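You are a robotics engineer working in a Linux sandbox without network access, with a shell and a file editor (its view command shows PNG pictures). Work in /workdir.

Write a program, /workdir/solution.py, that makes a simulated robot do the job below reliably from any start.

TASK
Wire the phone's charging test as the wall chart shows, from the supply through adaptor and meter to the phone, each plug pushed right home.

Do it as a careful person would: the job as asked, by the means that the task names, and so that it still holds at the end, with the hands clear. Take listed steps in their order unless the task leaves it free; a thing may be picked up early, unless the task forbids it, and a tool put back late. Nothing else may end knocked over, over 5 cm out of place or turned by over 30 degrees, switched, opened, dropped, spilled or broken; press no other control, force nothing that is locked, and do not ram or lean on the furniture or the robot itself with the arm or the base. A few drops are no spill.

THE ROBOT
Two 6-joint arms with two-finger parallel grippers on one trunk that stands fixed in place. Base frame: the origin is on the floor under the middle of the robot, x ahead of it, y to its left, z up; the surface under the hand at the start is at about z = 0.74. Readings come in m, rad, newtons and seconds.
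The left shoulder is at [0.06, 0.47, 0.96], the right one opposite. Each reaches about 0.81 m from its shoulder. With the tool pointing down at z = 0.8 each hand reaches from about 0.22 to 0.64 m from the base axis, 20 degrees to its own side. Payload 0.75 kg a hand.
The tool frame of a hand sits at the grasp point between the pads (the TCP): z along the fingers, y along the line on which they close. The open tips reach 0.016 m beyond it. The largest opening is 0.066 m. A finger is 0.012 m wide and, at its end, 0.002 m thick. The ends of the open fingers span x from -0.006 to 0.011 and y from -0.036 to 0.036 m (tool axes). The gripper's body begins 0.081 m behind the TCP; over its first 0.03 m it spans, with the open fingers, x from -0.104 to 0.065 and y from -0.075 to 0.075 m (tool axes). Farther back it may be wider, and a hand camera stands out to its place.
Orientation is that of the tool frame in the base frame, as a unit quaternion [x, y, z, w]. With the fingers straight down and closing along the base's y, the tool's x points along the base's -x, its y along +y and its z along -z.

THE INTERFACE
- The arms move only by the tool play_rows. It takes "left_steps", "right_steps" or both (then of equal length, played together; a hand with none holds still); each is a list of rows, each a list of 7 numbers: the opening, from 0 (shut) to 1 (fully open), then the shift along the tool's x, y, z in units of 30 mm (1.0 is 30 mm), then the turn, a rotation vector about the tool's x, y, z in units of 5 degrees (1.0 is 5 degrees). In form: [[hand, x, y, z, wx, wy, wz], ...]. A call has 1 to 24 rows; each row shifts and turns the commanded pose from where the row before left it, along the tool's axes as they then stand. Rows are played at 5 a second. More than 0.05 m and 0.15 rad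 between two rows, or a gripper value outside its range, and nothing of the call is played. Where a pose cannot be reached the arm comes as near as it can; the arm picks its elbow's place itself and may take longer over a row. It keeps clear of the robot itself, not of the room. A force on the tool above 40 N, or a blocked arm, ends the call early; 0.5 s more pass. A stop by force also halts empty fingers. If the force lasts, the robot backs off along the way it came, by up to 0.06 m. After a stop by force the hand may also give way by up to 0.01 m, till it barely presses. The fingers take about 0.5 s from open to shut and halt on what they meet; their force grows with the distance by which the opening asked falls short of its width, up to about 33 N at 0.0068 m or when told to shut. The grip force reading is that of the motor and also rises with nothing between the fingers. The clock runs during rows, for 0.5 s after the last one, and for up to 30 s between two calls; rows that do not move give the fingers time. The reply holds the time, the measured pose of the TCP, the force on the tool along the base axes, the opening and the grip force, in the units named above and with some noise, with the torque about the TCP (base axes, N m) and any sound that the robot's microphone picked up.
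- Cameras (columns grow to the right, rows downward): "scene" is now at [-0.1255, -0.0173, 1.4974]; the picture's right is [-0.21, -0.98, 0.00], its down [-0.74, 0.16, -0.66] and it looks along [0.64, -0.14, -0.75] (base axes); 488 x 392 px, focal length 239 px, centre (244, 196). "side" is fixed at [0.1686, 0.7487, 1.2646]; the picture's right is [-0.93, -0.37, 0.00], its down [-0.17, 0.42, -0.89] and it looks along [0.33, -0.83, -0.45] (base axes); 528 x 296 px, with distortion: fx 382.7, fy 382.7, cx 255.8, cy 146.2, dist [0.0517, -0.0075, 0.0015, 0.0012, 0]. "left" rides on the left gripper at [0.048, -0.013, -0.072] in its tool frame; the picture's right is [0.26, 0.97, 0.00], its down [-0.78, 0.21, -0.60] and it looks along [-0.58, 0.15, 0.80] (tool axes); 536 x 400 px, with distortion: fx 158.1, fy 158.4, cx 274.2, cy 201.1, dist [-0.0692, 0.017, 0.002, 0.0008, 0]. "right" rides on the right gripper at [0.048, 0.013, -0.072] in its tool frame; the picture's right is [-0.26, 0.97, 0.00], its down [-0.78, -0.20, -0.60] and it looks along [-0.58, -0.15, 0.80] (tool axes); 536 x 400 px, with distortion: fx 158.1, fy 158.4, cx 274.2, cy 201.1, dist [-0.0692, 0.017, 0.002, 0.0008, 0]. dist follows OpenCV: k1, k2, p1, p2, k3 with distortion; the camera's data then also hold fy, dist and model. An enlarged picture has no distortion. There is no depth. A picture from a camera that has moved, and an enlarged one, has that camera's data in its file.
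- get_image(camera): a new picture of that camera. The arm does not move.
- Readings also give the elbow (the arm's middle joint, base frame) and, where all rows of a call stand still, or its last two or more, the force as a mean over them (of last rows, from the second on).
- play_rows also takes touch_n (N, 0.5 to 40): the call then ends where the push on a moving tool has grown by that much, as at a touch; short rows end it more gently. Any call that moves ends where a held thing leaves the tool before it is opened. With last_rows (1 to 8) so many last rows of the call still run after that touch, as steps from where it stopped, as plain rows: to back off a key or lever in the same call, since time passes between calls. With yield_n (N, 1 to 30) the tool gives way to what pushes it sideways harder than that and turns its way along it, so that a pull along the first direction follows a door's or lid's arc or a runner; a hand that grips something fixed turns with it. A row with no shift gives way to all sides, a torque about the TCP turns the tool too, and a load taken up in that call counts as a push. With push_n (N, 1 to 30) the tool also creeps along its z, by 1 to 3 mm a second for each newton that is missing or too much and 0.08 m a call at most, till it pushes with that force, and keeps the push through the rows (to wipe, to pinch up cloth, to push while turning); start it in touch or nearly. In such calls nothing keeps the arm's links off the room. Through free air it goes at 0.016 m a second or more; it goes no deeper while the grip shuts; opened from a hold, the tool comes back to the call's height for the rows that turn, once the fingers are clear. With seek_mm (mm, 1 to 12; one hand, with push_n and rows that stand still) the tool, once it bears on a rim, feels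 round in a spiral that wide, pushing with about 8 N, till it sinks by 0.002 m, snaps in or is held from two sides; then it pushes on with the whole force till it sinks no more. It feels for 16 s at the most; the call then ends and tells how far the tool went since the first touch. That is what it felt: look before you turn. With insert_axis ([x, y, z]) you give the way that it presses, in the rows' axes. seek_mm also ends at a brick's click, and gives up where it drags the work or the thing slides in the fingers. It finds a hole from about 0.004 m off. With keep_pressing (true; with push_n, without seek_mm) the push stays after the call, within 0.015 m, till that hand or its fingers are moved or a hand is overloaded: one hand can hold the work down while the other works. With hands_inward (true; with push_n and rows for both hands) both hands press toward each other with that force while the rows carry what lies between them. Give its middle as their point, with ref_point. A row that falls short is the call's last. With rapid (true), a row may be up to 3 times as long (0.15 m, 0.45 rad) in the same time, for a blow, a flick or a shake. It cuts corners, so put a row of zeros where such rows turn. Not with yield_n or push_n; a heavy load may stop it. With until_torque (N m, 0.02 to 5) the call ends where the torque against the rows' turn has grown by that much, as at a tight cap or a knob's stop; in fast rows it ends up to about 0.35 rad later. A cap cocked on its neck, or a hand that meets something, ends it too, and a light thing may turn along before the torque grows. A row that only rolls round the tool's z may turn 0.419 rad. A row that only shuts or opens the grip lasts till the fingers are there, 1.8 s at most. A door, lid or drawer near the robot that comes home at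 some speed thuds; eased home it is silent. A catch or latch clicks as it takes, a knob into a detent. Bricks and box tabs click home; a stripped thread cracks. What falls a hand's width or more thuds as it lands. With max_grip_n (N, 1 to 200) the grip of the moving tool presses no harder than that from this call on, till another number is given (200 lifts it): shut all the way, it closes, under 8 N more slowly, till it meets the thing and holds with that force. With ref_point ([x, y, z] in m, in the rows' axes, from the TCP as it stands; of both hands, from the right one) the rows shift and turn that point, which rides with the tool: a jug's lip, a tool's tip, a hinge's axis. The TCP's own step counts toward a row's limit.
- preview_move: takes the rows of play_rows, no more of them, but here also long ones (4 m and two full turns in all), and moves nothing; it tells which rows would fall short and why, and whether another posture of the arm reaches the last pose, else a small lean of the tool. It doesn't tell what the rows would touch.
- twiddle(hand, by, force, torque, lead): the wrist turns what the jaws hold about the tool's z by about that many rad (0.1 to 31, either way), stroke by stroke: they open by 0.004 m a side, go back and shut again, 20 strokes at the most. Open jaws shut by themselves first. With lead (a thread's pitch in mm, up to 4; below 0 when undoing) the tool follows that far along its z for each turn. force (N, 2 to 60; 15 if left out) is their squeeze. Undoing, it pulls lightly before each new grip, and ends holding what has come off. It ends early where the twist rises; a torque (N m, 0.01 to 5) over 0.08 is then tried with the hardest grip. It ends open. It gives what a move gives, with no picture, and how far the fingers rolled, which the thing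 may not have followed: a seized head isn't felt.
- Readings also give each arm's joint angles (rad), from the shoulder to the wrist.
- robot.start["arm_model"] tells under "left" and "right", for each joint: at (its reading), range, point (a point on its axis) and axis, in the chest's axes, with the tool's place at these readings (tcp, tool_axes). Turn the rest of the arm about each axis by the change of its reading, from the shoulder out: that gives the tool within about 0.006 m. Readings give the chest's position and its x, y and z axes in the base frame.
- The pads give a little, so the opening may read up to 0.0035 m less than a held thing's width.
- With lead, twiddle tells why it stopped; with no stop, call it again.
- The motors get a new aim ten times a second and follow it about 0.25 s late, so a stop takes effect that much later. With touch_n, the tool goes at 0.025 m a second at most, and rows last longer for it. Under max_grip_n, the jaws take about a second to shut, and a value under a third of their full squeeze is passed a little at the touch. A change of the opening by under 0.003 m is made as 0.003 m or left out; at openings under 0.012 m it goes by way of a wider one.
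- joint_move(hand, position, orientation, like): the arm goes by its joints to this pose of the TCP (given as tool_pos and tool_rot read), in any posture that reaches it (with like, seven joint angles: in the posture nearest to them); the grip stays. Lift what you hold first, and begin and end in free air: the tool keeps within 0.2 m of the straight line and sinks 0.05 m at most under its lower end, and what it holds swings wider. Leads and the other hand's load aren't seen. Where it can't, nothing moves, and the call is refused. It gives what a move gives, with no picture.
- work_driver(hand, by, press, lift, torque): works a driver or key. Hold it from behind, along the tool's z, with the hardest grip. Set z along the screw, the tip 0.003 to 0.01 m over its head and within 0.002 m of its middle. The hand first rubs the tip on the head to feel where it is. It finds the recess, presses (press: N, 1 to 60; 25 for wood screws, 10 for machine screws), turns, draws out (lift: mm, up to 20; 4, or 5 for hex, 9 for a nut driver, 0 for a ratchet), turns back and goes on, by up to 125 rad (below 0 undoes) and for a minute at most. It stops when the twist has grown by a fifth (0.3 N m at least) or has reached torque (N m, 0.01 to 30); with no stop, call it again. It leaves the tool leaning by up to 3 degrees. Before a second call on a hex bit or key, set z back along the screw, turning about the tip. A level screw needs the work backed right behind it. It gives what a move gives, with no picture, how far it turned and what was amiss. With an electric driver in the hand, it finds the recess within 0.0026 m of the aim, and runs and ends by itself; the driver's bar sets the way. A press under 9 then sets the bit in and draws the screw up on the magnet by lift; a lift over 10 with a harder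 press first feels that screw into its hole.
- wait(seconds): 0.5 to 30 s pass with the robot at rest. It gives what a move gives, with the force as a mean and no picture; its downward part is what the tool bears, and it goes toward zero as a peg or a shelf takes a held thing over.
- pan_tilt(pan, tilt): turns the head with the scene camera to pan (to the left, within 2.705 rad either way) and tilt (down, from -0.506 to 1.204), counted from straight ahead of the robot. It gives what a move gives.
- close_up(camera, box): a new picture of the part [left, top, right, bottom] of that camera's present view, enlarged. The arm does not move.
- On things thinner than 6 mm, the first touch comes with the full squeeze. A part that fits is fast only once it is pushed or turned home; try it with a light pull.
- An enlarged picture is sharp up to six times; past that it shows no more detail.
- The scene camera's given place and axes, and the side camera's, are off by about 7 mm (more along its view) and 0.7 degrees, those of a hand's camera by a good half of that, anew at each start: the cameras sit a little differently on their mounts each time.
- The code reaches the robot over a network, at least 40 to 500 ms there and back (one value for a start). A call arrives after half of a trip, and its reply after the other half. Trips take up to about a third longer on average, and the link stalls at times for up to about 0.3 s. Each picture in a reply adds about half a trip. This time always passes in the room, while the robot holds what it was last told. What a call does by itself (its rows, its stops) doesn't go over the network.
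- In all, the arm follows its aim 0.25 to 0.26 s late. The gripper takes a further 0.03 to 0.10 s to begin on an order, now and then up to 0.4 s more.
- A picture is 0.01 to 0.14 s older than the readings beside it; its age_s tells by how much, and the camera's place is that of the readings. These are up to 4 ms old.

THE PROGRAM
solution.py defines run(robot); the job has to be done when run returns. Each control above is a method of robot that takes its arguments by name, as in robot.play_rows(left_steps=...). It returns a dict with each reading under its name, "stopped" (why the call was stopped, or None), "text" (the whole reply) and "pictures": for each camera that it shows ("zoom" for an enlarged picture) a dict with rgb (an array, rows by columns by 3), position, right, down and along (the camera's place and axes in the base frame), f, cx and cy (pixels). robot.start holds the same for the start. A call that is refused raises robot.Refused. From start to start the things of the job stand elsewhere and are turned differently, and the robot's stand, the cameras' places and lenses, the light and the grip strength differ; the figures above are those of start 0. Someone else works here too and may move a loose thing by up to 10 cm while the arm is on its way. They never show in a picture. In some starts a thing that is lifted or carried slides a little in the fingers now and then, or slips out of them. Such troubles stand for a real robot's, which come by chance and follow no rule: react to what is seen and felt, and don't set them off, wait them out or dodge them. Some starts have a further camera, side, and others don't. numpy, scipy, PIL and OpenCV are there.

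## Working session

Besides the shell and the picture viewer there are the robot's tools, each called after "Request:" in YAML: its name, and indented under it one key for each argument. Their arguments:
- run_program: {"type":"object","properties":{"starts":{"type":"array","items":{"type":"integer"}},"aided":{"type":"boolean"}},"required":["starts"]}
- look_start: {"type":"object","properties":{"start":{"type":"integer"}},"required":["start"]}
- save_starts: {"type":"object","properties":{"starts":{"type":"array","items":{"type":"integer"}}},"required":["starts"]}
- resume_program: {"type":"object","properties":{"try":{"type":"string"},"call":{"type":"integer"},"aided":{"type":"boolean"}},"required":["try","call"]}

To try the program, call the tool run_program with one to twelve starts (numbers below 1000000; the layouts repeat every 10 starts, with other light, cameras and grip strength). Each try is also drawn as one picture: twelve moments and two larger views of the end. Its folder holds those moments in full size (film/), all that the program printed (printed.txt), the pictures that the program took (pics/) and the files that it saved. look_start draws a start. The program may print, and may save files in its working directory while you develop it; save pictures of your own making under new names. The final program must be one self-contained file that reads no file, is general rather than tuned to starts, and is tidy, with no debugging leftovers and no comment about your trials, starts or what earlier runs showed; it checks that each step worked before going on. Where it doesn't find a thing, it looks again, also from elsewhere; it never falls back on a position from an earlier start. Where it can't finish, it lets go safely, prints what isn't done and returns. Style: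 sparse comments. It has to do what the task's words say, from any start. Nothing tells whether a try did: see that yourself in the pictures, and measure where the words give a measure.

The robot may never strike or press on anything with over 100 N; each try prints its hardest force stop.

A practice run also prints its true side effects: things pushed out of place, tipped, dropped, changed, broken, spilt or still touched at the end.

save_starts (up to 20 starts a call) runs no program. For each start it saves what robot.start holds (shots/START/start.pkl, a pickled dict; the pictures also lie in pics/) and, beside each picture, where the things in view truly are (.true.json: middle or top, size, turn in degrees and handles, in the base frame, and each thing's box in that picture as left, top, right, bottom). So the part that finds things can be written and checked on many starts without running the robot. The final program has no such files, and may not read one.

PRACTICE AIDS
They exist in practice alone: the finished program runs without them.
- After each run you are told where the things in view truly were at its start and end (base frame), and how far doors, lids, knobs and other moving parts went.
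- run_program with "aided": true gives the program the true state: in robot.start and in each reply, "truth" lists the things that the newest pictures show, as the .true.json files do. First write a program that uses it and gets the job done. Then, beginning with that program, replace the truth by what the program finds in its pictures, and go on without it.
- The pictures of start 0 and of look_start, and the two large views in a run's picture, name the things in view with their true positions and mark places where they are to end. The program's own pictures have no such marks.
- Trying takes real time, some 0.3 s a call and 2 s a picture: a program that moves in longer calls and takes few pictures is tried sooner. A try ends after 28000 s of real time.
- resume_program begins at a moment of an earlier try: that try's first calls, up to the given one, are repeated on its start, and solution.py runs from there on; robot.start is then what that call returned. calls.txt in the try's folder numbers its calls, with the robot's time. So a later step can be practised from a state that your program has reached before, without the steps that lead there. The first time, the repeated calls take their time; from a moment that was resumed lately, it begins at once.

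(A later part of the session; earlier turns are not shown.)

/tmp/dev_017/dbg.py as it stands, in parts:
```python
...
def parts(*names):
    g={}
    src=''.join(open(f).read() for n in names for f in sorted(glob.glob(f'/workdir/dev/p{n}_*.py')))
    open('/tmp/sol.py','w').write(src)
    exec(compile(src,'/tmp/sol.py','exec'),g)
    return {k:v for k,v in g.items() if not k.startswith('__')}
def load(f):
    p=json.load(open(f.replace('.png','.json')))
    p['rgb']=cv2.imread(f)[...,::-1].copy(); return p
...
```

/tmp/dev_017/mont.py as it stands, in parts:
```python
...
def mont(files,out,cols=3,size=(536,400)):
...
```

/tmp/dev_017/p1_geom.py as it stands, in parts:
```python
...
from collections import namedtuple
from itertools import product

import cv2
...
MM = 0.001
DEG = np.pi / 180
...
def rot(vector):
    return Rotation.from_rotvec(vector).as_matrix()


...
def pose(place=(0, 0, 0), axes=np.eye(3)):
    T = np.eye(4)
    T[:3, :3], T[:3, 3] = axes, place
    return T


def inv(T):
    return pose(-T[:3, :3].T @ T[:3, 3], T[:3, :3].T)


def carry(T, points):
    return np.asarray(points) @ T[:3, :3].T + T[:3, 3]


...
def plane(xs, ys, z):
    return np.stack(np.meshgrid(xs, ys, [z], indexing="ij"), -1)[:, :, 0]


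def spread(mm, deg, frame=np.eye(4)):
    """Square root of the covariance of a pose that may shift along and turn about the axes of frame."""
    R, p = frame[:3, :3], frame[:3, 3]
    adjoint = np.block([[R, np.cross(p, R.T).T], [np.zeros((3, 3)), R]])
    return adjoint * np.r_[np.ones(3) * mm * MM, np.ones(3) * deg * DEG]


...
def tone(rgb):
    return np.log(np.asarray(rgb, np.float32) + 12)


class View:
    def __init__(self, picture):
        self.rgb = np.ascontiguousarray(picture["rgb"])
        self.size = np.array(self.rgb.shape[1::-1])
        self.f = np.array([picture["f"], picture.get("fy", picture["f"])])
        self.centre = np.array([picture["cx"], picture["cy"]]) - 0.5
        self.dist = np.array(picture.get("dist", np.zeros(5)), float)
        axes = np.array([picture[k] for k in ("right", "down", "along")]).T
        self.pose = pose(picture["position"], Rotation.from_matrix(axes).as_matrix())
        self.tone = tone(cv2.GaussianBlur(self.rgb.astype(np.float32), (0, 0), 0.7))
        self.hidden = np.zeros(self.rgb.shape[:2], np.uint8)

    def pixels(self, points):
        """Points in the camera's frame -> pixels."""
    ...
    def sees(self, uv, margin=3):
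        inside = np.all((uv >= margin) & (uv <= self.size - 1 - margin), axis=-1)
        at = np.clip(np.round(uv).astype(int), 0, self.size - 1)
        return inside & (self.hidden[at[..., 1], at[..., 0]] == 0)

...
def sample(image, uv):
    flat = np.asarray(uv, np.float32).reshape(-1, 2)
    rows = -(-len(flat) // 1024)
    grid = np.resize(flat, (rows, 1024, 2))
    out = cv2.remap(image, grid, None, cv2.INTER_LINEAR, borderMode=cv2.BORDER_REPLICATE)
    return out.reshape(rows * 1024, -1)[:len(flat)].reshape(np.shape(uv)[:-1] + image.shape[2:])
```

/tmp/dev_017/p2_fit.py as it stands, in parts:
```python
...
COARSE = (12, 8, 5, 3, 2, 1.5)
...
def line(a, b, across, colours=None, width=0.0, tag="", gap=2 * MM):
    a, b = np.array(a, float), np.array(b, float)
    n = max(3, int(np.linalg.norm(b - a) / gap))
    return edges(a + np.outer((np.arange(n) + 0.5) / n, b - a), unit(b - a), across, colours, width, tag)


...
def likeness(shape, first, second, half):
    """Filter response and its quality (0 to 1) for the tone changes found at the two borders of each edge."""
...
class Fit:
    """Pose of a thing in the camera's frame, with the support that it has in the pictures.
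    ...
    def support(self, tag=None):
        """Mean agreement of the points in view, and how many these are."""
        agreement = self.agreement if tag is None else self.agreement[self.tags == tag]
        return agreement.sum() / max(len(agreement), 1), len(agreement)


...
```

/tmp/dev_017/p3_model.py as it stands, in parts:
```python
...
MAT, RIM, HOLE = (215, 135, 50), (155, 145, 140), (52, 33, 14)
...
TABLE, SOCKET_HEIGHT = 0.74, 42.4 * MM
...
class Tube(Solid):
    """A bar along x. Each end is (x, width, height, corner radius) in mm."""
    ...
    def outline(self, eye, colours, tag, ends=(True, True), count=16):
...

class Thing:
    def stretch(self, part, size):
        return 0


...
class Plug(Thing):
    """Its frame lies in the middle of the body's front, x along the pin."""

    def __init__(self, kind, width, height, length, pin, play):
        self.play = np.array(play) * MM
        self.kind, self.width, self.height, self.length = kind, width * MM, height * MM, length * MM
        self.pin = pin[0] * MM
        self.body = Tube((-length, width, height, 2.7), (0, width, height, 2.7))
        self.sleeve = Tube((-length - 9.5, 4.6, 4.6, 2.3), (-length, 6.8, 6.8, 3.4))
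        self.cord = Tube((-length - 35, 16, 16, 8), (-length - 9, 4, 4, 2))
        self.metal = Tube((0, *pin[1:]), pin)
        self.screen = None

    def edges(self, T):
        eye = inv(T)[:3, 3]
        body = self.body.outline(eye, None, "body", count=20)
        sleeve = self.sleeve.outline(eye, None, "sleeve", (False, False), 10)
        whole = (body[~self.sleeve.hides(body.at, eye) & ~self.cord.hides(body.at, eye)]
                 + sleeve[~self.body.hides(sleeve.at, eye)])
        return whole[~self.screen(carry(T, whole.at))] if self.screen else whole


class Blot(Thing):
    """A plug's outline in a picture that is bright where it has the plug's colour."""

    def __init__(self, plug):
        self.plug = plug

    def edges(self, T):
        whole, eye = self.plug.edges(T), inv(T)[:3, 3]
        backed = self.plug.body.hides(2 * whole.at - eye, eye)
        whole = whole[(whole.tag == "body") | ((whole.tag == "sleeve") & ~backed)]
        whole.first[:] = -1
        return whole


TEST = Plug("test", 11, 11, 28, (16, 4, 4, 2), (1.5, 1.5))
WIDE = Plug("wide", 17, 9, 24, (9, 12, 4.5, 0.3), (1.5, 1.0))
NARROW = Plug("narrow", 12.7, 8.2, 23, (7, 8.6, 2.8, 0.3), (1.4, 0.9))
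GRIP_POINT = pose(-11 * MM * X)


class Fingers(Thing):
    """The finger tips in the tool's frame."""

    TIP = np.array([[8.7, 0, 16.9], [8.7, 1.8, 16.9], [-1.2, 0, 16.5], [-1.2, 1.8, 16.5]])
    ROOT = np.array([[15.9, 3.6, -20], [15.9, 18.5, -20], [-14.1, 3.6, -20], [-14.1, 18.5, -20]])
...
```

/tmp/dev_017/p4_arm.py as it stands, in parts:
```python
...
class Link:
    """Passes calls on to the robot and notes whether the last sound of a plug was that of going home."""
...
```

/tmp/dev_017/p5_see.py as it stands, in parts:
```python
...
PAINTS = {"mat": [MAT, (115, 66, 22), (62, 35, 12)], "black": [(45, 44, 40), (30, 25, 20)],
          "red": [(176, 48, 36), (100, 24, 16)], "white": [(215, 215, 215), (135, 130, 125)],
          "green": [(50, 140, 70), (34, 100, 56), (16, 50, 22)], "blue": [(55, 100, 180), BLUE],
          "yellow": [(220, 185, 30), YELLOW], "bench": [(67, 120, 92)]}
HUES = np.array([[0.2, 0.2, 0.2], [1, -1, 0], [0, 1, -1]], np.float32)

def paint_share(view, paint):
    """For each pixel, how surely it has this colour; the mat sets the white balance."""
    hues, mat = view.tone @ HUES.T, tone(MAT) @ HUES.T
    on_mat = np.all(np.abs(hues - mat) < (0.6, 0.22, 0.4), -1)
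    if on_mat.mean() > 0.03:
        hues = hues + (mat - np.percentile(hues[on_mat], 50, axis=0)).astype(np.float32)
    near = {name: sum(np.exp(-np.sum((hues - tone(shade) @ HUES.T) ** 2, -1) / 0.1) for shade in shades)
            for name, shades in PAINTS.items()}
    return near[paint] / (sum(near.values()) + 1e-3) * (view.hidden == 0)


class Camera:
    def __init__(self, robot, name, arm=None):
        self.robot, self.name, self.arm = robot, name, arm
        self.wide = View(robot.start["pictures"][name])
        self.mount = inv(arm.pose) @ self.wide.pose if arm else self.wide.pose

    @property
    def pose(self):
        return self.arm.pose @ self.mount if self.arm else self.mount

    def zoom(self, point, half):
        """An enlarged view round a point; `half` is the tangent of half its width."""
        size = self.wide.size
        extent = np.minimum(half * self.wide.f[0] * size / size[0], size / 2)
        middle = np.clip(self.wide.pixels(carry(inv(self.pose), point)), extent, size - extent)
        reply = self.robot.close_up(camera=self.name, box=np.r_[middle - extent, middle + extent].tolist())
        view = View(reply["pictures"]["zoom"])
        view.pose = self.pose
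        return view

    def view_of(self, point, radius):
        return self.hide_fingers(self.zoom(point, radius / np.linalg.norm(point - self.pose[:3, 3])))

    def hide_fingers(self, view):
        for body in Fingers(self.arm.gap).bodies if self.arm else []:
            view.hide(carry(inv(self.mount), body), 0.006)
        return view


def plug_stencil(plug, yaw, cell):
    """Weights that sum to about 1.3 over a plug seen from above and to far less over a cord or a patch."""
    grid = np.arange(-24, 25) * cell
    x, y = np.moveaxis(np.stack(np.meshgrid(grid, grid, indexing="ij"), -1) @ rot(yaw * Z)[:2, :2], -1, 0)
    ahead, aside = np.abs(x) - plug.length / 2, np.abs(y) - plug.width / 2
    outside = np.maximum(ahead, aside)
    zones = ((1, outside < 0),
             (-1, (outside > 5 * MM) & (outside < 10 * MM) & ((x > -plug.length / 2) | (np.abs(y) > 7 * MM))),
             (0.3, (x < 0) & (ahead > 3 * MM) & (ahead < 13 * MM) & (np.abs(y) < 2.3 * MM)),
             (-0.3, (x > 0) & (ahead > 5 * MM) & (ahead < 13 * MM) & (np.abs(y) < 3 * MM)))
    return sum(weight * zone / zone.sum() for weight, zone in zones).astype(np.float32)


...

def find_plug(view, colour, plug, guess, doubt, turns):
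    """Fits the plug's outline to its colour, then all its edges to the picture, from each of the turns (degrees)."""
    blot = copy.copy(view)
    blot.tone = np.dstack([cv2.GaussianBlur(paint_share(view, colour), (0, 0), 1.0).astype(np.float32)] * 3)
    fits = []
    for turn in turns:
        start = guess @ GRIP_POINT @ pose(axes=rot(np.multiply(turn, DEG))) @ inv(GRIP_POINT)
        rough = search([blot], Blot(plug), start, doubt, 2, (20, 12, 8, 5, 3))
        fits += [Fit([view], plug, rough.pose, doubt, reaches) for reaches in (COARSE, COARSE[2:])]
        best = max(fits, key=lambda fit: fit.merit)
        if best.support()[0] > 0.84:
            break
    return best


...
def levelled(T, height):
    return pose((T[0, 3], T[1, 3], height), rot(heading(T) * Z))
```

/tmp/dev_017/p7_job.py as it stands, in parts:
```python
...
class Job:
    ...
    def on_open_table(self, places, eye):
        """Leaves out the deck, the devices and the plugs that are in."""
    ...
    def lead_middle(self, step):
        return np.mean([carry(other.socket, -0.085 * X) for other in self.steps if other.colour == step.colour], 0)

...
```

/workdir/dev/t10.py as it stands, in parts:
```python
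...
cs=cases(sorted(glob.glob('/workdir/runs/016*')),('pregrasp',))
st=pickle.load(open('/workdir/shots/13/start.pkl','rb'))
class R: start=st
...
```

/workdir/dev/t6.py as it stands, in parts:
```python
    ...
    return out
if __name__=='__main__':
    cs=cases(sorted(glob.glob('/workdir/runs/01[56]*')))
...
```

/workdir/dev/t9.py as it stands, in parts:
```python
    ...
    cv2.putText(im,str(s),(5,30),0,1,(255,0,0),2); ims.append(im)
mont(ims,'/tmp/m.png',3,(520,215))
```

```bash
cd /workdir/dev; python3 - <<'EOF'
import re
s=open('p5_see.py').read()
a=s.index('def paint_share'); b=s.index('class Camera')
s=s[:a]+'''def paint_share(view, *paints):
    """For each pixel, how surely it has one of these colours; the mat sets the white balance."""
    if not view.likeness:
        hues, mat = view.tone @ HUES.T, tone(MAT) @ HUES.T
        on_mat = np.all(np.abs(hues - mat) < (0.6, 0.22, 0.4), -1)
        if on_mat.mean() > 0.03:
            hues = hues + (mat - np.percentile(hues[on_mat], 50, axis=0)).astype(np.float32)
        view.likeness = {name: sum(np.exp(-np.sum((hues - tone(shade) @ HUES.T) ** 2, -1) / 0.1) for shade in shades)
                         for name, shades in PAINTS.items()}
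    return sum(view.likeness[paint] for paint in paints) / (sum(view.likeness.values()) + 1e-3) * (view.hidden == 0)


'''+s[b:]
a=s.index('def plug_stencil'); b=s.index('def find_plug')
s=s[:a]+'''class Overview:
    """The table from above, pieced together from pictures."""

    CELL = 1.4 * MM

    def __init__(self, views, middle, reach):
        self.views = views
        self.places = plane(*(m + np.arange(-r, r, self.CELL) for m, r in zip(middle, reach)), middle[2])
        self.pixels = [view.pixels(carry(inv(view.pose), self.places)) for view in views]
        inward = [view.sees(uv, 1) * np.minimum(uv, view.size - uv).min(-1) for view, uv in zip(views, self.pixels)]
        self.source, self.seen = np.argmax(inward, 0), np.max(inward, 0) > 0

    def paint(self, *paints):
        shares = [sample(paint_share(view, *paints), uv) for view, uv in zip(self.views, self.pixels)]
        return (np.choose(self.source, shares) * self.seen).astype(np.float32)

    def view_at(self, place):
        return self.views[self.source.flat[np.linalg.norm(self.places - place, axis=-1).argmin()]]

    def matches(self, thing, colour, least, allowed=True):
        """Score and level pose wherever something of this shape and colour lies, the best first."""
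        span, yaws = np.arange(-32, 33) * self.CELL, np.arange(-180, 180, 12) * DEG
        shares, scores = {True: self.paint(colour), False: self.paint("mat", "bench")}, []
        for yaw in yaws:
            x, y, _ = np.moveaxis(plane(span, span, 0) @ rot(yaw * Z), -1, 0)
            zones = thing.zones(x, np.abs(y))
            scores.append(sum(cv2.filter2D(shares[own], -1, sum(weight * zone / zone.sum() for kind, weight, zone in zones if kind == own))
                              for own in {zone[0] for zone in zones}))
        best, turn = np.max(scores, 0) * allowed, yaws[np.argmax(scores, 0)]
        peaks = np.argwhere((best >= cv2.dilate(best, np.ones((15, 15), np.uint8))) & (best > least))
        return [(best[i, j], pose(self.places[i, j], rot(turn[i, j] * Z)) @ pose(thing.length / 2 * X))
                for i, j in sorted(peaks, key=lambda k: -best[tuple(k)])]


'''+s[b:]
open('p5_see.py','w').write(s)
s=open('p1_geom.py').read()
s=s.replace("        self.hidden = np.zeros(self.rgb.shape[:2], np.uint8)\n","        self.hidden, self.likeness = np.zeros(self.rgb.shape[:2], np.uint8), None\n")
open('p1_geom.py','w').write(s)
s=open('p3_model.py').read()
s=s.replace('''        return whole[~self.screen(carry(T, whole.at))] if self.screen else whole
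''','''        return whole[~self.screen(carry(T, whole.at))] if self.screen else whole

    def zones(self, x, y):
        """Weights of the plug's colour, round the body's middle, that sum to about 1.3 over a plug and to far less elsewhere."""
        ahead = np.abs(x) - self.length / 2
        outside = np.maximum(ahead, y - self.width / 2)
        return [(True, 1, outside < 0),
                (True, -1, (outside > 5 * MM) & (outside < 10 * MM) & ((x > -self.length / 2) | (y > 7 * MM))),
                (True, 0.3, (x < 0) & (ahead > 3 * MM) & (ahead < 13 * MM) & (y < 2.3 * MM)),
                (True, -0.3, (x > 0) & (ahead > 5 * MM) & (ahead < 13 * MM) & (y < 3 * MM))]


class Cord(Thing):
    """A piece of a lead's cord, in a frame like a plug's."""

    kind, width, height, length = "cord", 3.6 * MM, 3.6 * MM, 22 * MM
    body = Tube((-22, 3.6, 3.6, 1.8), (0, 3.6, 3.6, 1.8))

    def edges(self, T):
        return self.body.outline(inv(T)[:3, 3], None, "body", (False, False), 24)

    def zones(self, x, y):
        """Its colour along the middle and the bare table to both sides sum to about 1."""
        along = np.abs(x) < 0.55 * self.length
        return [(True, 1, along & (y < 1.4 * MM)), (True, -1, along & (y > 3.5 * MM) & (y < 5.5 * MM)),
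                (False, 1, along & (y > 4 * MM) & (y < 14 * MM)), (False, -1, np.hypot(x, y) < 1.4 * MM)]
''')
s=s.replace("GRIP_POINT = pose","CORD = Cord()\nGRIP_POINT = pose")
open('p3_model.py','w').write(s)
EOF
cat > t11.py <<'EOF'
from dbg import *
globals().update(parts(1,2,3,4,5,6,7))
def note(*a): pass
def sketch(*a): pass
def mkjob(run):
    d=pickle.load(open(run+'/tiles.pkl','rb'))
    class R: start=pickle.load(open(run+'/start.pkl','rb')); Refused=Exception
    job=Job(Link(R))
    for k,p in d['poses'].items(): job.devices[k].pose=p
    job.scene.mount=d['mount']
    return job,d
def top(ov):
    im=np.zeros(ov.source.shape+(3,),np.uint8)
    for k,(v,uv) in enumerate(zip(ov.views,ov.pixels)): im[ov.source==k]=sample(v.rgb,uv)[ov.source==k]
    return np.ascontiguousarray((im*ov.seen[...,None])[::-1,::-1,::-1]).astype(np.uint8)
def px(ov,p):
    ij=(np.asarray(p)[:2]-ov.places[0,0,:2])/ov.CELL
    return (int(round(ov.source.shape[1]-1-ij[1])),int(round(ov.source.shape[0]-1-ij[0])))
if __name__=='__main__':
  ims=[]
  for s in sys.argv[1:]:
    job,d=mkjob('/workdir/runs/018_start%s'%s)
    for step in job.steps[::2]:
        t=time.time()
        views=[View(p) for p in d['tiles'][step.colour]]
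        ov=Overview(views,(0.385,job.lead_middle(step)[1],TABLE+0.004),(0.2,0.34))
        im=top(ov); allowed=job.on_open_table(ov.places,job.scene.pose[:3,3])
        im[~allowed]//=2
        m=ov.matches(NARROW if step.plug is WIDE else TEST,step.colour,0.5,allowed)
        for sc,T in m:
            cv2.arrowedLine(im,px(ov,carry(T,-0.025*X)),px(ov,carry(T,0.02*X)),(255,255,0),1)
            cv2.putText(im,'%.2f'%sc,px(ov,T[:3,3]),0,0.35,(255,255,255))
        c=ov.matches(CORD,step.colour,1.0,allowed)
        for sc,T in c:
            cv2.line(im,px(ov,carry(T,(-0.011,0.012,0))),px(ov,carry(T,(-0.011,-0.012,0))),(255,0,0),1)
        print(s,step.colour,[round(float(a),2) for a,_ in m],[round(float(a),2) for a,_ in c],'%.1fs'%(time.time()-t))
        ims.append(im)
  mont(ims,'/tmp/m.png',4 if len(ims)>4 else 2,ims[0].shape[1::-1])
EOF
python3 t11.py 4 5 7 9
```

```text
4 black [1.16, 1.15, 0.71, 0.53, 0.51, 0.51, 0.5, 0.5, 0.5] [1.88, 1.86, 1.86, 1.86, 1.86, 1.86, 1.85, 1.84, 1.82, 1.81, 1.8, 1.79, 1.78, 1.78, 1.71, 1.21, 1.08, 1.05, 1.02, 1.0, 1.0] 0.8s
4 red [1.21, 1.19, 0.51] [1.91, 1.9, 1.89, 1.88, 1.86, 1.86, 1.84, 1.84, 1.75, 1.19, 1.14] 0.7s
4 white [1.28, 1.25, 0.58, 0.56, 0.56, 0.56, 0.56, 0.56, 0.54, 0.54, 0.54, 0.53] [1.98, 1.98, 1.98, 1.98, 1.98, 1.97, 1.97, 1.96, 1.96, 1.95, 1.95, 1.94] 0.7s
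4 green [1.24, 1.12] [1.87, 1.87, 1.87, 1.85, 1.83, 1.82, 1.82, 1.81, 1.79, 1.71, 1.69, 1.68] 0.7s
5 black [1.09, 1.06, 0.71, 0.63, 0.62, 0.62, 0.56, 0.55, 0.53] [1.87, 1.87, 1.86, 1.86, 1.86, 1.85, 1.85, 1.85, 1.83, 1.83, 1.83, 1.68, 1.64, 1.62, 1.55, 1.49, 1.49, 1.44, 1.42, 1.16, 1.14, 1.09, 1.08] 0.7s
5 red [1.21, 1.2, 0.51] [1.99, 1.98, 1.98, 1.91, 1.91, 1.89, 1.85, 1.84, 1.82, 1.81, 1.71, 1.3] 0.7s
5 white [1.27, 1.24, 0.64, 0.63, 0.62, 0.6, 0.59, 0.59, 0.59, 0.58] [1.98, 1.98, 1.98, 1.98, 1.98, 1.97, 1.97, 1.97, 1.96, 1.94, 1.04] 0.7s
5 green [1.21, 1.05] [1.51, 1.5, 1.45, 1.42, 1.42, 1.41, 1.41, 1.39, 1.37, 1.37, 1.36, 1.31] 0.7s
7 black [1.11, 1.08, 0.75, 0.65, 0.6, 0.59, 0.53, 0.53, 0.53, 0.52, 0.52, 0.51, 0.51, 0.5, 0.5, 0.5] [1.88, 1.87, 1.87, 1.87, 1.87, 1.86, 1.86, 1.86, 1.86, 1.85, 1.85, 1.84, 1.83, 1.81, 1.79, 1.78, 1.71, 1.68, 1.29, 1.1, 1.02, 1.0, 1.0] 0.7s
7 red [1.22, 1.2, 0.53, 0.52, 0.51] [1.99, 1.98, 1.95, 1.95, 1.94, 1.92, 1.92, 1.92, 1.91, 1.9, 1.9, 1.9, 1.84, 1.33, 1.32] 0.7s
7 white [1.28, 1.25, 0.6, 0.6, 0.56, 0.56, 0.55, 0.53, 0.52, 0.5] [1.99, 1.99, 1.99, 1.99, 1.98, 1.98, 1.98, 1.98, 1.82, 1.0, 1.0, 1.0] 0.7s
7 green [1.23, 1.11] [1.7, 1.68, 1.68, 1.67, 1.66, 1.66, 1.66, 1.65, 1.63, 1.63, 1.61, 1.59, 1.57, 1.56, 1.0] 0.7s
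9 black [1.11, 1.04, 0.64, 0.6, 0.58, 0.53, 0.52] [1.86, 1.86, 1.85, 1.85, 1.85, 1.84, 1.84, 1.82, 1.8, 1.8, 1.72, 1.69, 1.63, 1.53, 1.52, 1.52, 1.52, 1.51, 1.47, 1.47, 1.47, 1.45, 1.42, 1.26, 1.09, 1.01] 0.7s
9 red [1.13, 1.11] [1.84, 1.82, 1.82, 1.81, 1.81, 1.8, 1.79, 1.76, 1.73, 1.73, 1.7] 0.8s
9 white [1.28, 1.27, 0.65, 0.62, 0.61, 0.6, 0.59, 0.58, 0.53] [1.99, 1.98, 1.98, 1.98, 1.98, 1.98, 1.98, 1.97] 0.7s
9 green [1.18, 1.0] [1.52, 1.45, 1.41, 1.39, 1.33, 1.32, 1.31, 1.29, 1.24, 1.21, 1.17, 1.16, 1.02] 0.7s
```

View /tmp/m.png

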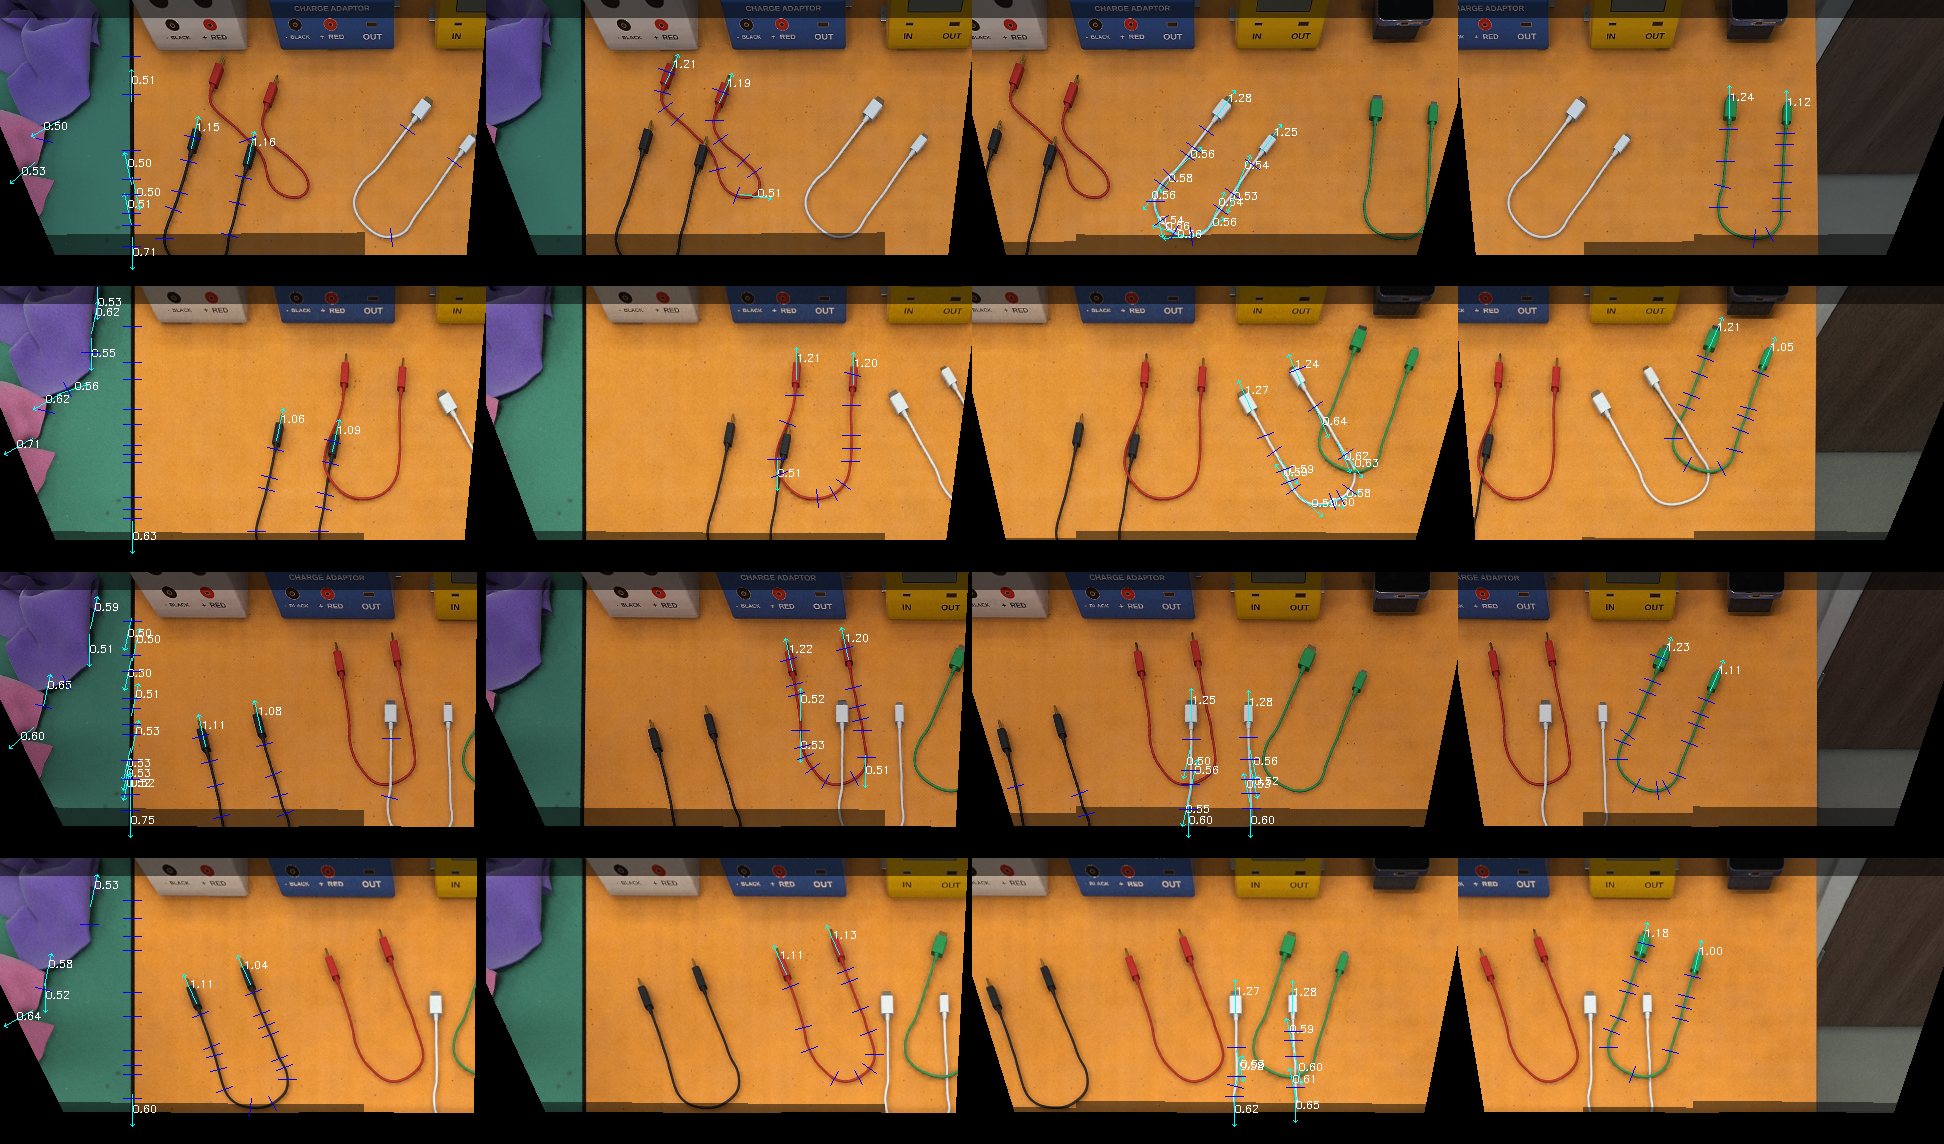

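```bash
cd /workdir/dev; python3 - <<'EOF'
s=open('p5_see.py').read()
a=s.index('    def matches(self'); b=s.index('def find_plug')
s=s[:a]+'''    def matches(self, thing, colour, least, allowed=True):
        """Level poses at which something of this shape and colour lies, the best first."""
        span, yaws = np.arange(-24, 25) * self.CELL, np.arange(-180, 180, 12) * DEG
        own, bare = (partial(cv2.filter2D, self.paint(paint), -1) for paint in (colour, "mat"))
        scores = [thing.match(*np.moveaxis(plane(span, span, 0) @ rot(yaw * Z), -1, 0)[:2], own, bare) for yaw in yaws]
        best, turn = np.max(scores, 0) * allowed, yaws[np.argmax(scores, 0)]
        peaks = np.argwhere((best >= cv2.dilate(best, np.ones((thing.spacing,) * 2, np.uint8))) & (best > least))
        self.scores = sorted([best[tuple(k)] for k in peaks])[::-1]  #dbg
        return [pose(self.places[i, j], rot(turn[i, j] * Z)) @ pose(thing.length / 2 * X)
                for i, j in sorted(peaks, key=lambda k: -best[tuple(k)])]

    def beside(self, plug, place, colour):
        """The area (square mm) of this colour where the fingers would close on a plug."""
        x, y, _ = np.moveaxis(np.abs(carry(inv(place @ GRIP_POINT), self.places)), -1, 0)
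        return self.paint(colour)[(x < 12 * MM) & (y < plug.width / 2 + 10 * MM)].sum() * (self.CELL / MM) ** 2


'''+s[b:]
open('p5_see.py','w').write(s)
s=open('p1_geom.py').read()
s=s.replace("from itertools import product\n","from functools import partial\nfrom itertools import product\n")
open('p1_geom.py','w').write(s)
s=open('p3_model.py').read()
a=s.index('    def zones(self'); b=s.index('class Blot')
s=s[:a]+'''    def match(self, x, y, own, bare):
        """Weighs its colour round the body's middle: about 1.2 over a plug and far less over a cord or a patch."""
        ahead, y = np.abs(x) - self.length / 2, np.abs(y)
        outside, end = np.maximum(ahead, y - self.width / 2), (ahead > 4 * MM) & (ahead < 13 * MM) & (y < 2.6 * MM)
        around = (outside > 5 * MM) & (outside < 10 * MM) & ((x > -self.length / 2) | (y > 7 * MM))
        return own(mean_over(outside < 0) - mean_over(around) + 0.3 * (mean_over(end & (x < 0)) - mean_over(end & (x > 0))))


class Cord(Thing):
    """A piece of a lead's cord, in a frame like a plug's."""

    kind, width, height, length, spacing = "cord", 3.6 * MM, 3.6 * MM, 22 * MM, 7
    body = Tube((-22, 3.6, 3.6, 1.8), (0, 3.6, 3.6, 1.8))

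    def edges(self, T):
        return self.body.outline(inv(T)[:3, 3], None, "body", (False, False), 24)

    def match(self, x, y, own, bare):
        """The share of its colour along the middle, where the mat is bare to both sides."""
        along, y = np.abs(x) < 0.55 * self.length, np.abs(y)
        sides = bare(mean_over(along & (y > 4 * MM) & (y < 14 * MM)))
        return own(mean_over(along & (y < 1.4 * MM))) * np.clip(10 * sides - 8.5, 0, 1)


'''+s[b:]
s=s.replace('''    """Its frame lies in the middle of the body's front, x along the pin."""

''','''    """Its frame lies in the middle of the body's front, x along the pin."""

    spacing = 15

''')
s=s.replace('''class Thing:''','''def mean_over(zone):
    return zone / zone.sum()


class Thing:''')
open('p3_model.py','w').write(s)
s=open('t11.py').read()
a=s.index("        im[~allowed]//=2"); b=s.index("        ims.append")
s=s[:a]+'''        im[~allowed[::-1,::-1]]//=2
        plug=NARROW if step.plug is WIDE else TEST
        m=ov.matches(plug,step.colour,0.7,allowed); sc=ov.scores; out=[]
        for s_,T in zip(sc,m):
            view=ov.view_at(T[:3,3])
            fit,kind=max(((Fit([view],kind,inv(view.pose)@T,spread((3,3,1),(3,3,8),GRIP_POINT),COARSE[2:]),kind) for kind in ([TEST] if plug is TEST else [WIDE,NARROW])),key=lambda p:p[0].support()[0])
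            T=levelled(view.pose@fit.pose,TABLE+kind.height/2)
            cv2.arrowedLine(im,px(ov,carry(T,-0.025*X)),px(ov,carry(T,0.02*X)),(255,255,0),1)
            out.append('%.2f %s %.2f %s'%(s_,kind.kind,fit.support()[0],[int(ov.beside(kind,T,c)) for c in ('black','red','white','green') if c!=step.colour]))
        c=ov.matches(CORD,step.colour,0.25,allowed)
        for T in c:
            cv2.line(im,px(ov,carry(T,(-0.011,0.012,0))),px(ov,carry(T,(-0.011,-0.012,0))),(255,0,0),1)
        print(s,step.colour,' | '.join(out),len(c),'%.2f %.2f'%(ov.scores[0],np.median(ov.scores)))
'''+s[b:]
open('t11.py','w').write(s)
EOF
python3 t11.py 0 1 2 3 6 8; python3 t11.py 4 5 7 9
```

```text
0 black 1.05 test 0.95 [0, 5, 0] | 1.01 test 0.94 [0, 5, 0] 14 0.94 0.65
0 red 1.20 test 0.85 [18, 94, 0] | 1.17 test 0.95 [0, 0, 0] 11 0.94 0.89
0 white 1.24 wide 0.73 [6, 0, 0] | 1.20 narrow 0.97 [3, 0, 0] 20 0.98 0.97
0 green 1.20 wide 0.91 [2, 0, 1] | 1.10 narrow 0.91 [1, 0, 1] 23 0.90 0.76
1 black 1.06 test 0.93 [0, 5, 0] | 1.02 test 0.93 [0, 5, 0] | 1.01 test 0.58 [0, 3, 0] | 0.98 test 0.55 [0, 3, 0] 22 0.93 0.59
1 red 1.21 test 0.94 [0, 0, 0] | 1.17 test 0.95 [0, 0, 0] 37 0.96 0.82
1 white 1.27 wide 0.87 [4, 0, 0] | 1.26 narrow 0.85 [5, 0, 0] 39 0.99 0.99
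1 green 1.23 wide 0.86 [2, 0, 1] | 1.12 narrow 0.86 [2, 0, 1] 26 0.87 0.70
2 black 1.04 test 0.91 [0, 3, 0] | 1.01 test 0.89 [0, 3, 0] 28 0.92 0.58
2 red 1.21 test 0.90 [0, 0, 0] | 1.18 test 0.81 [20, 112, 0] 28 1.00 0.83
2 white 1.27 narrow 0.93 [3, 0, 0] | 1.25 wide 0.71 [6, 0, 0] 31 0.99 0.99
2 green 1.17 wide 0.81 [1, 0, 1] | 1.02 narrow 0.80 [2, 0, 1] 29 0.77 0.54
3 black 0.98 test 0.93 [0, 4, 0] | 0.97 test 0.92 [0, 4, 0] 11 0.93 0.61
3 red 1.17 test 0.94 [0, 0, 0] | 1.13 test 0.96 [0, 0, 0] 29 0.97 0.82
3 white 1.25 wide 0.72 [6, 0, 0] | 1.22 narrow 0.96 [3, 0, 0] 18 0.99 0.99
3 green 1.24 wide 0.82 [2, 0, 1] | 1.10 narrow 0.85 [2, 0, 1] 23 0.88 0.65
6 black 1.02 test 0.95 [0, 5, 0] | 1.02 test 0.93 [0, 3, 0] 15 0.95 0.60
6 red 1.20 test 0.94 [0, 0, 0] | 1.15 test 0.95 [0, 0, 0] 16 0.96 0.85
6 white 1.25 narrow 0.72 [3, 0, 0] | 1.24 wide 0.68 [8, 0, 0] 21 0.99 0.98
6 green 1.18 wide 0.88 [1, 0, 1] | 1.02 narrow 0.93 [1, 0, 1] 10 0.85 0.68
8 black 1.17 test 0.94 [0, 5, 0] | 1.14 test 0.94 [0, 6, 0] 12 0.93 0.82
8 red 1.24 test 0.93 [0, 0, 0] | 1.20 test 0.93 [0, 0, 0] 14 0.99 0.89
8 white 1.27 wide 0.94 [2, 0, 0] | 1.21 narrow 0.97 [3, 0, 0] 15 0.99 0.97
8 green 1.18 wide 0.89 [2, 0, 1] | 1.14 narrow 0.85 [2, 0, 1] 14 0.78 0.64
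4 black 1.14 test 0.94 [39, 4, 0] | 1.14 test 0.94 [0, 5, 0] | 0.71 test 0.00 [0, 6, 39] 24 0.89 0.80
4 red 1.19 test 0.93 [0, 0, 0] | 1.17 test 0.94 [0, 0, 0] 29 0.95 0.87
4 white 1.27 wide 0.87 [6, 0, 0] | 1.25 narrow 0.94 [5, 0, 0] 32 0.99 0.98
4 green 1.24 wide 0.92 [1, 0, 0] | 1.11 narrow 0.92 [1, 0, 0] 27 0.94 0.77
5 black 1.06 test 0.93 [70, 6, 0] | 1.04 test 0.94 [0, 5, 0] | 0.72 test 0.46 [32, 375, 15] 20 0.87 0.55
5 red 1.21 test 0.94 [0, 0, 0] | 1.20 test 0.95 [0, 0, 0] 22 0.99 0.86
5 white 1.25 narrow 0.70 [3, 0, 0] | 1.24 narrow 0.84 [5, 0, 0] 22 0.99 0.98
5 green 1.21 wide 0.88 [2, 0, 1] | 1.05 narrow 0.83 [1, 0, 1] 18 0.78 0.58
7 black 1.10 test 0.95 [0, 6, 0] | 1.07 test 0.94 [0, 4, 0] | 0.75 test 0.36 [0, 10, 42] 21 0.93 0.81
7 red 1.21 test 0.95 [0, 0, 0] | 1.18 test 0.96 [0, 0, 0] 35 1.00 0.93
7 white 1.28 narrow 0.97 [2, 0, 0] | 1.25 wide 0.74 [12, 0, 0] 13 0.99 0.99
7 green 1.23 wide 0.92 [1, 0, 0] | 1.11 narrow 0.90 [1, 0, 0] 29 0.86 0.74
9 black 1.09 test 0.90 [0, 5, 0] | 1.02 test 0.90 [0, 2, 0] 22 0.95 0.57
9 red 1.12 test 0.94 [0, 0, 0] | 1.09 test 0.95 [0, 0, 0] 27 0.96 0.79
9 white 1.28 narrow 0.94 [2, 0, 0] | 1.27 wide 0.73 [4, 0, 0] 10 0.99 0.99
9 green 1.17 wide 0.81 [2, 0, 1] | 0.99 narrow 0.80 [2, 0, 1] 21 0.74 0.52
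```

View /tmp/m.png

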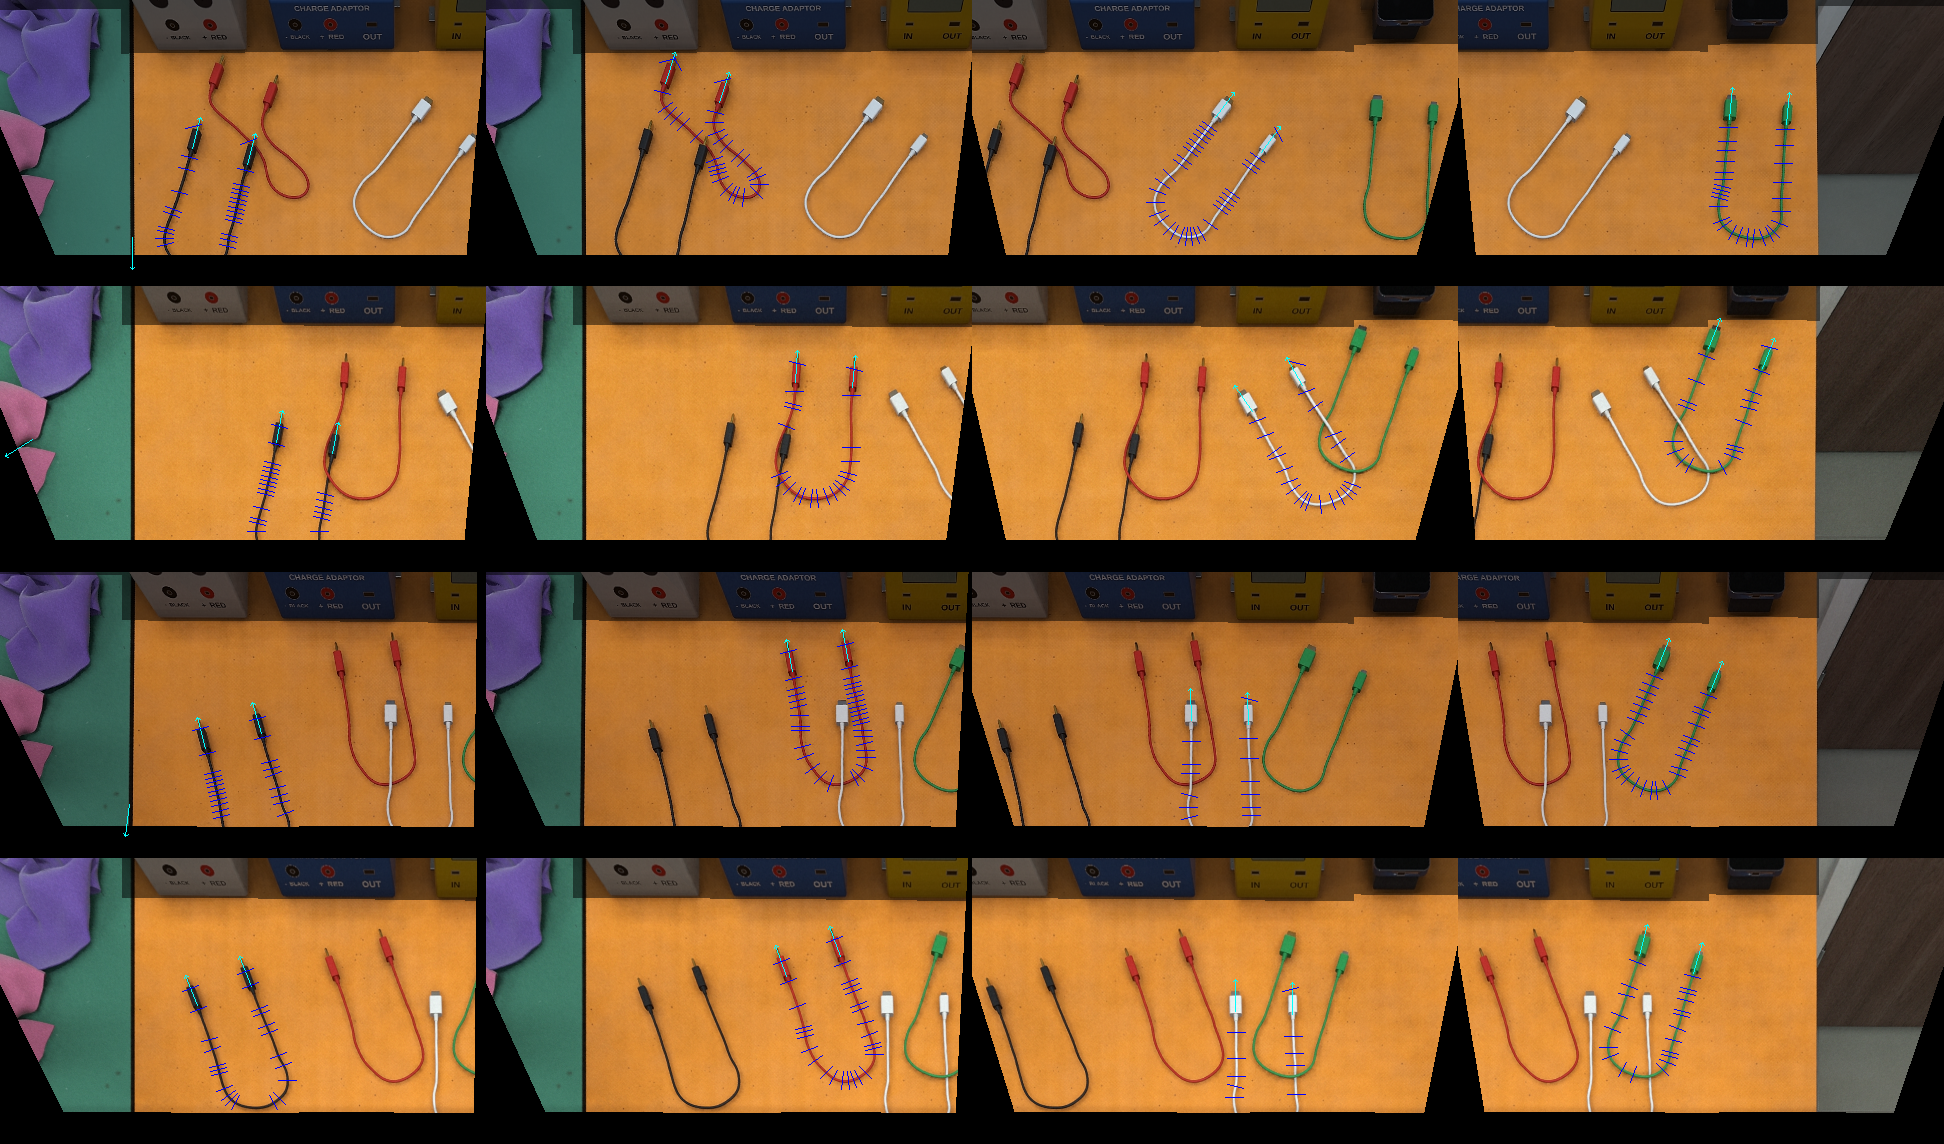

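```bash
cd /workdir; grep -n -B3 -A3 "TEXT.*orce" runs/017_start13/log.txt | cut -c1-220 | head -24; python3 - <<'EOF'
import pickle,numpy as np
np.set_printoptions(precision=1,suppress=True,linewidth=200)
m=pickle.load(open('runs/017_start13/moves.pkl','rb'))
idx=[i for i,c in enumerate(m) if c['stopped']]
for i in idx:
    for c in m[i-3:i+2]: print(c['n'],c['side'],c['stopped'],'cmd',c['command'][:3,3]*1000,'pos',c['tool_pos']*1000,'F',c['wrist_force'],'op %.1f'%(c['opening']*1000),'sag',c['sag']*1000)
    print()
EOF
cd dev; python3 t11.py 1 >/dev/null
```

```text
339-[329] PREGRASP [5.5 -1.4 12.8] [-2.85 -1.49 -0.88]
340-[331] #185 sight (0.847 130) [-0.58 0.24 -1.11] [0.055 0.266 0.084]
341-[331] PREGRASP [1.6 1.9 16.4] [0.190 -0.431 -0.062]
342:[333] TEXT (stopped in row 1 (right hand): the force on the tool passed its limit at 40 N (the readings are from after the stop); the commanded pose is now the measured one)
343-[333] gap 18.5 [0.00 -0.90 -0.90]
344-[337] SETBACK the fingers have not closed on the plug
345-[337] ===== green narrow phone IN
--
351-[347] PREGRASP [5.5 -0.5 14.3] [-2.07 -1.40 -0.53]
352-[349] #190 sight (0.867 129) [-0.07 1.09 0.23] [0.267 0.191 0.203]
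353-[349] PREGRASP [-0.1 -0.1 14.3] [-0.337 -0.150 -0.055]
354:[351] TEXT (stopped in row 1 (right hand): the force on the tool passed its limit at 40 N (the readings are from after the stop); the commanded pose is now the measured one)
355-[351] gap 19.5 [0.30 -1.10 -0.70]
356-[355] SETBACK the fingers have not closed on the plug
357-[355] ===== green narrow phone IN
328 right None cmd [ 489.9 -321.4  778.9] pos [ 484.4 -326.3  773.6] F [-5.6 -4.   4.9] op 27.8 sag [ -1.4 -18.9  -6.5  -0.2   0.7  -4.9]
330 right None cmd [ 485.4 -318.4  781.4] pos [ 482.1 -322.6  777.1] F [-4.  -2.5  4.1] op 27.8 sag [ -1.4 -20.3  -5.1  -4.8  -1.3  -1.3]
332 right None cmd [ 485.2 -322.   764.4] pos [ 481.  -324.1  762.1] F [-9.3 -4.2 11.4] op 28.5 sag [ -1.4 -22.3  -0.4  -0.8  -1.3  -5.4]
333 right stopped in row 1 (right hand): the force on the tool passed its limit at 40 N (the readings are from after the stop); the commanded pose is now the measured one cmd [ 480.5 -326.   762.2] pos [ 480.5 -326.   762.2] F [ 0.  -0.9 -0.9] op 18.5 sag [ -1.4 -17.3  -0.4  -0.6  -1.3  -4. ]
334 right None cmd [ 480.5 -326.   762.2] pos [ 480.6 -326.   762.2] F [-1.5 -1.4  2.1] op 30.5 sag [ -1.4 -17.3  -0.4  -0.6  -1.3  -4. ]

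346 right None cmd [ 488.9 -327.1  779.6] pos [ 483.9 -330.8  775.1] F [-4.2 -2.3  4. ] op 30.5 sag [  1.3 -18.3  -5.1  -7.8   3.5  -0.2]
348 right None cmd [ 484.3 -324.6  780.4] pos [ 479.3 -328.1  775.2] F [-5.8 -3.7  5.3] op 30.5 sag [  0.6 -18.3  -4.7  -6.8   5.4  -0.2]
350 right None cmd [ 486.4 -327.3  765.5] pos [ 480.9 -329.4  762.1] F [-7.9 -1.3  9.2] op 28.3 sag [ -1.3 -19.8  -3.3  -8.2   5.3   2.2]
351 right stopped in row 1 (right hand): the force on the tool passed its limit at 40 N (the readings are from after the stop); the commanded pose is now the measured one cmd [ 481.  -330.6  762.5] pos [ 481.  -330.6  762.5] F [ 0.3 -1.1 -0.7] op 19.5 sag [ -1.3 -19.3  -3.3  -8.2  -2.6   1.6]
352 right None cmd [ 481.  -330.6  762.5] pos [ 481.3 -329.7  762.4] F [-0.2  1.1  1.4] op 31.5 sag [ -1.3 -19.3  -3.3  -8.2  -2.6   1.6]
```

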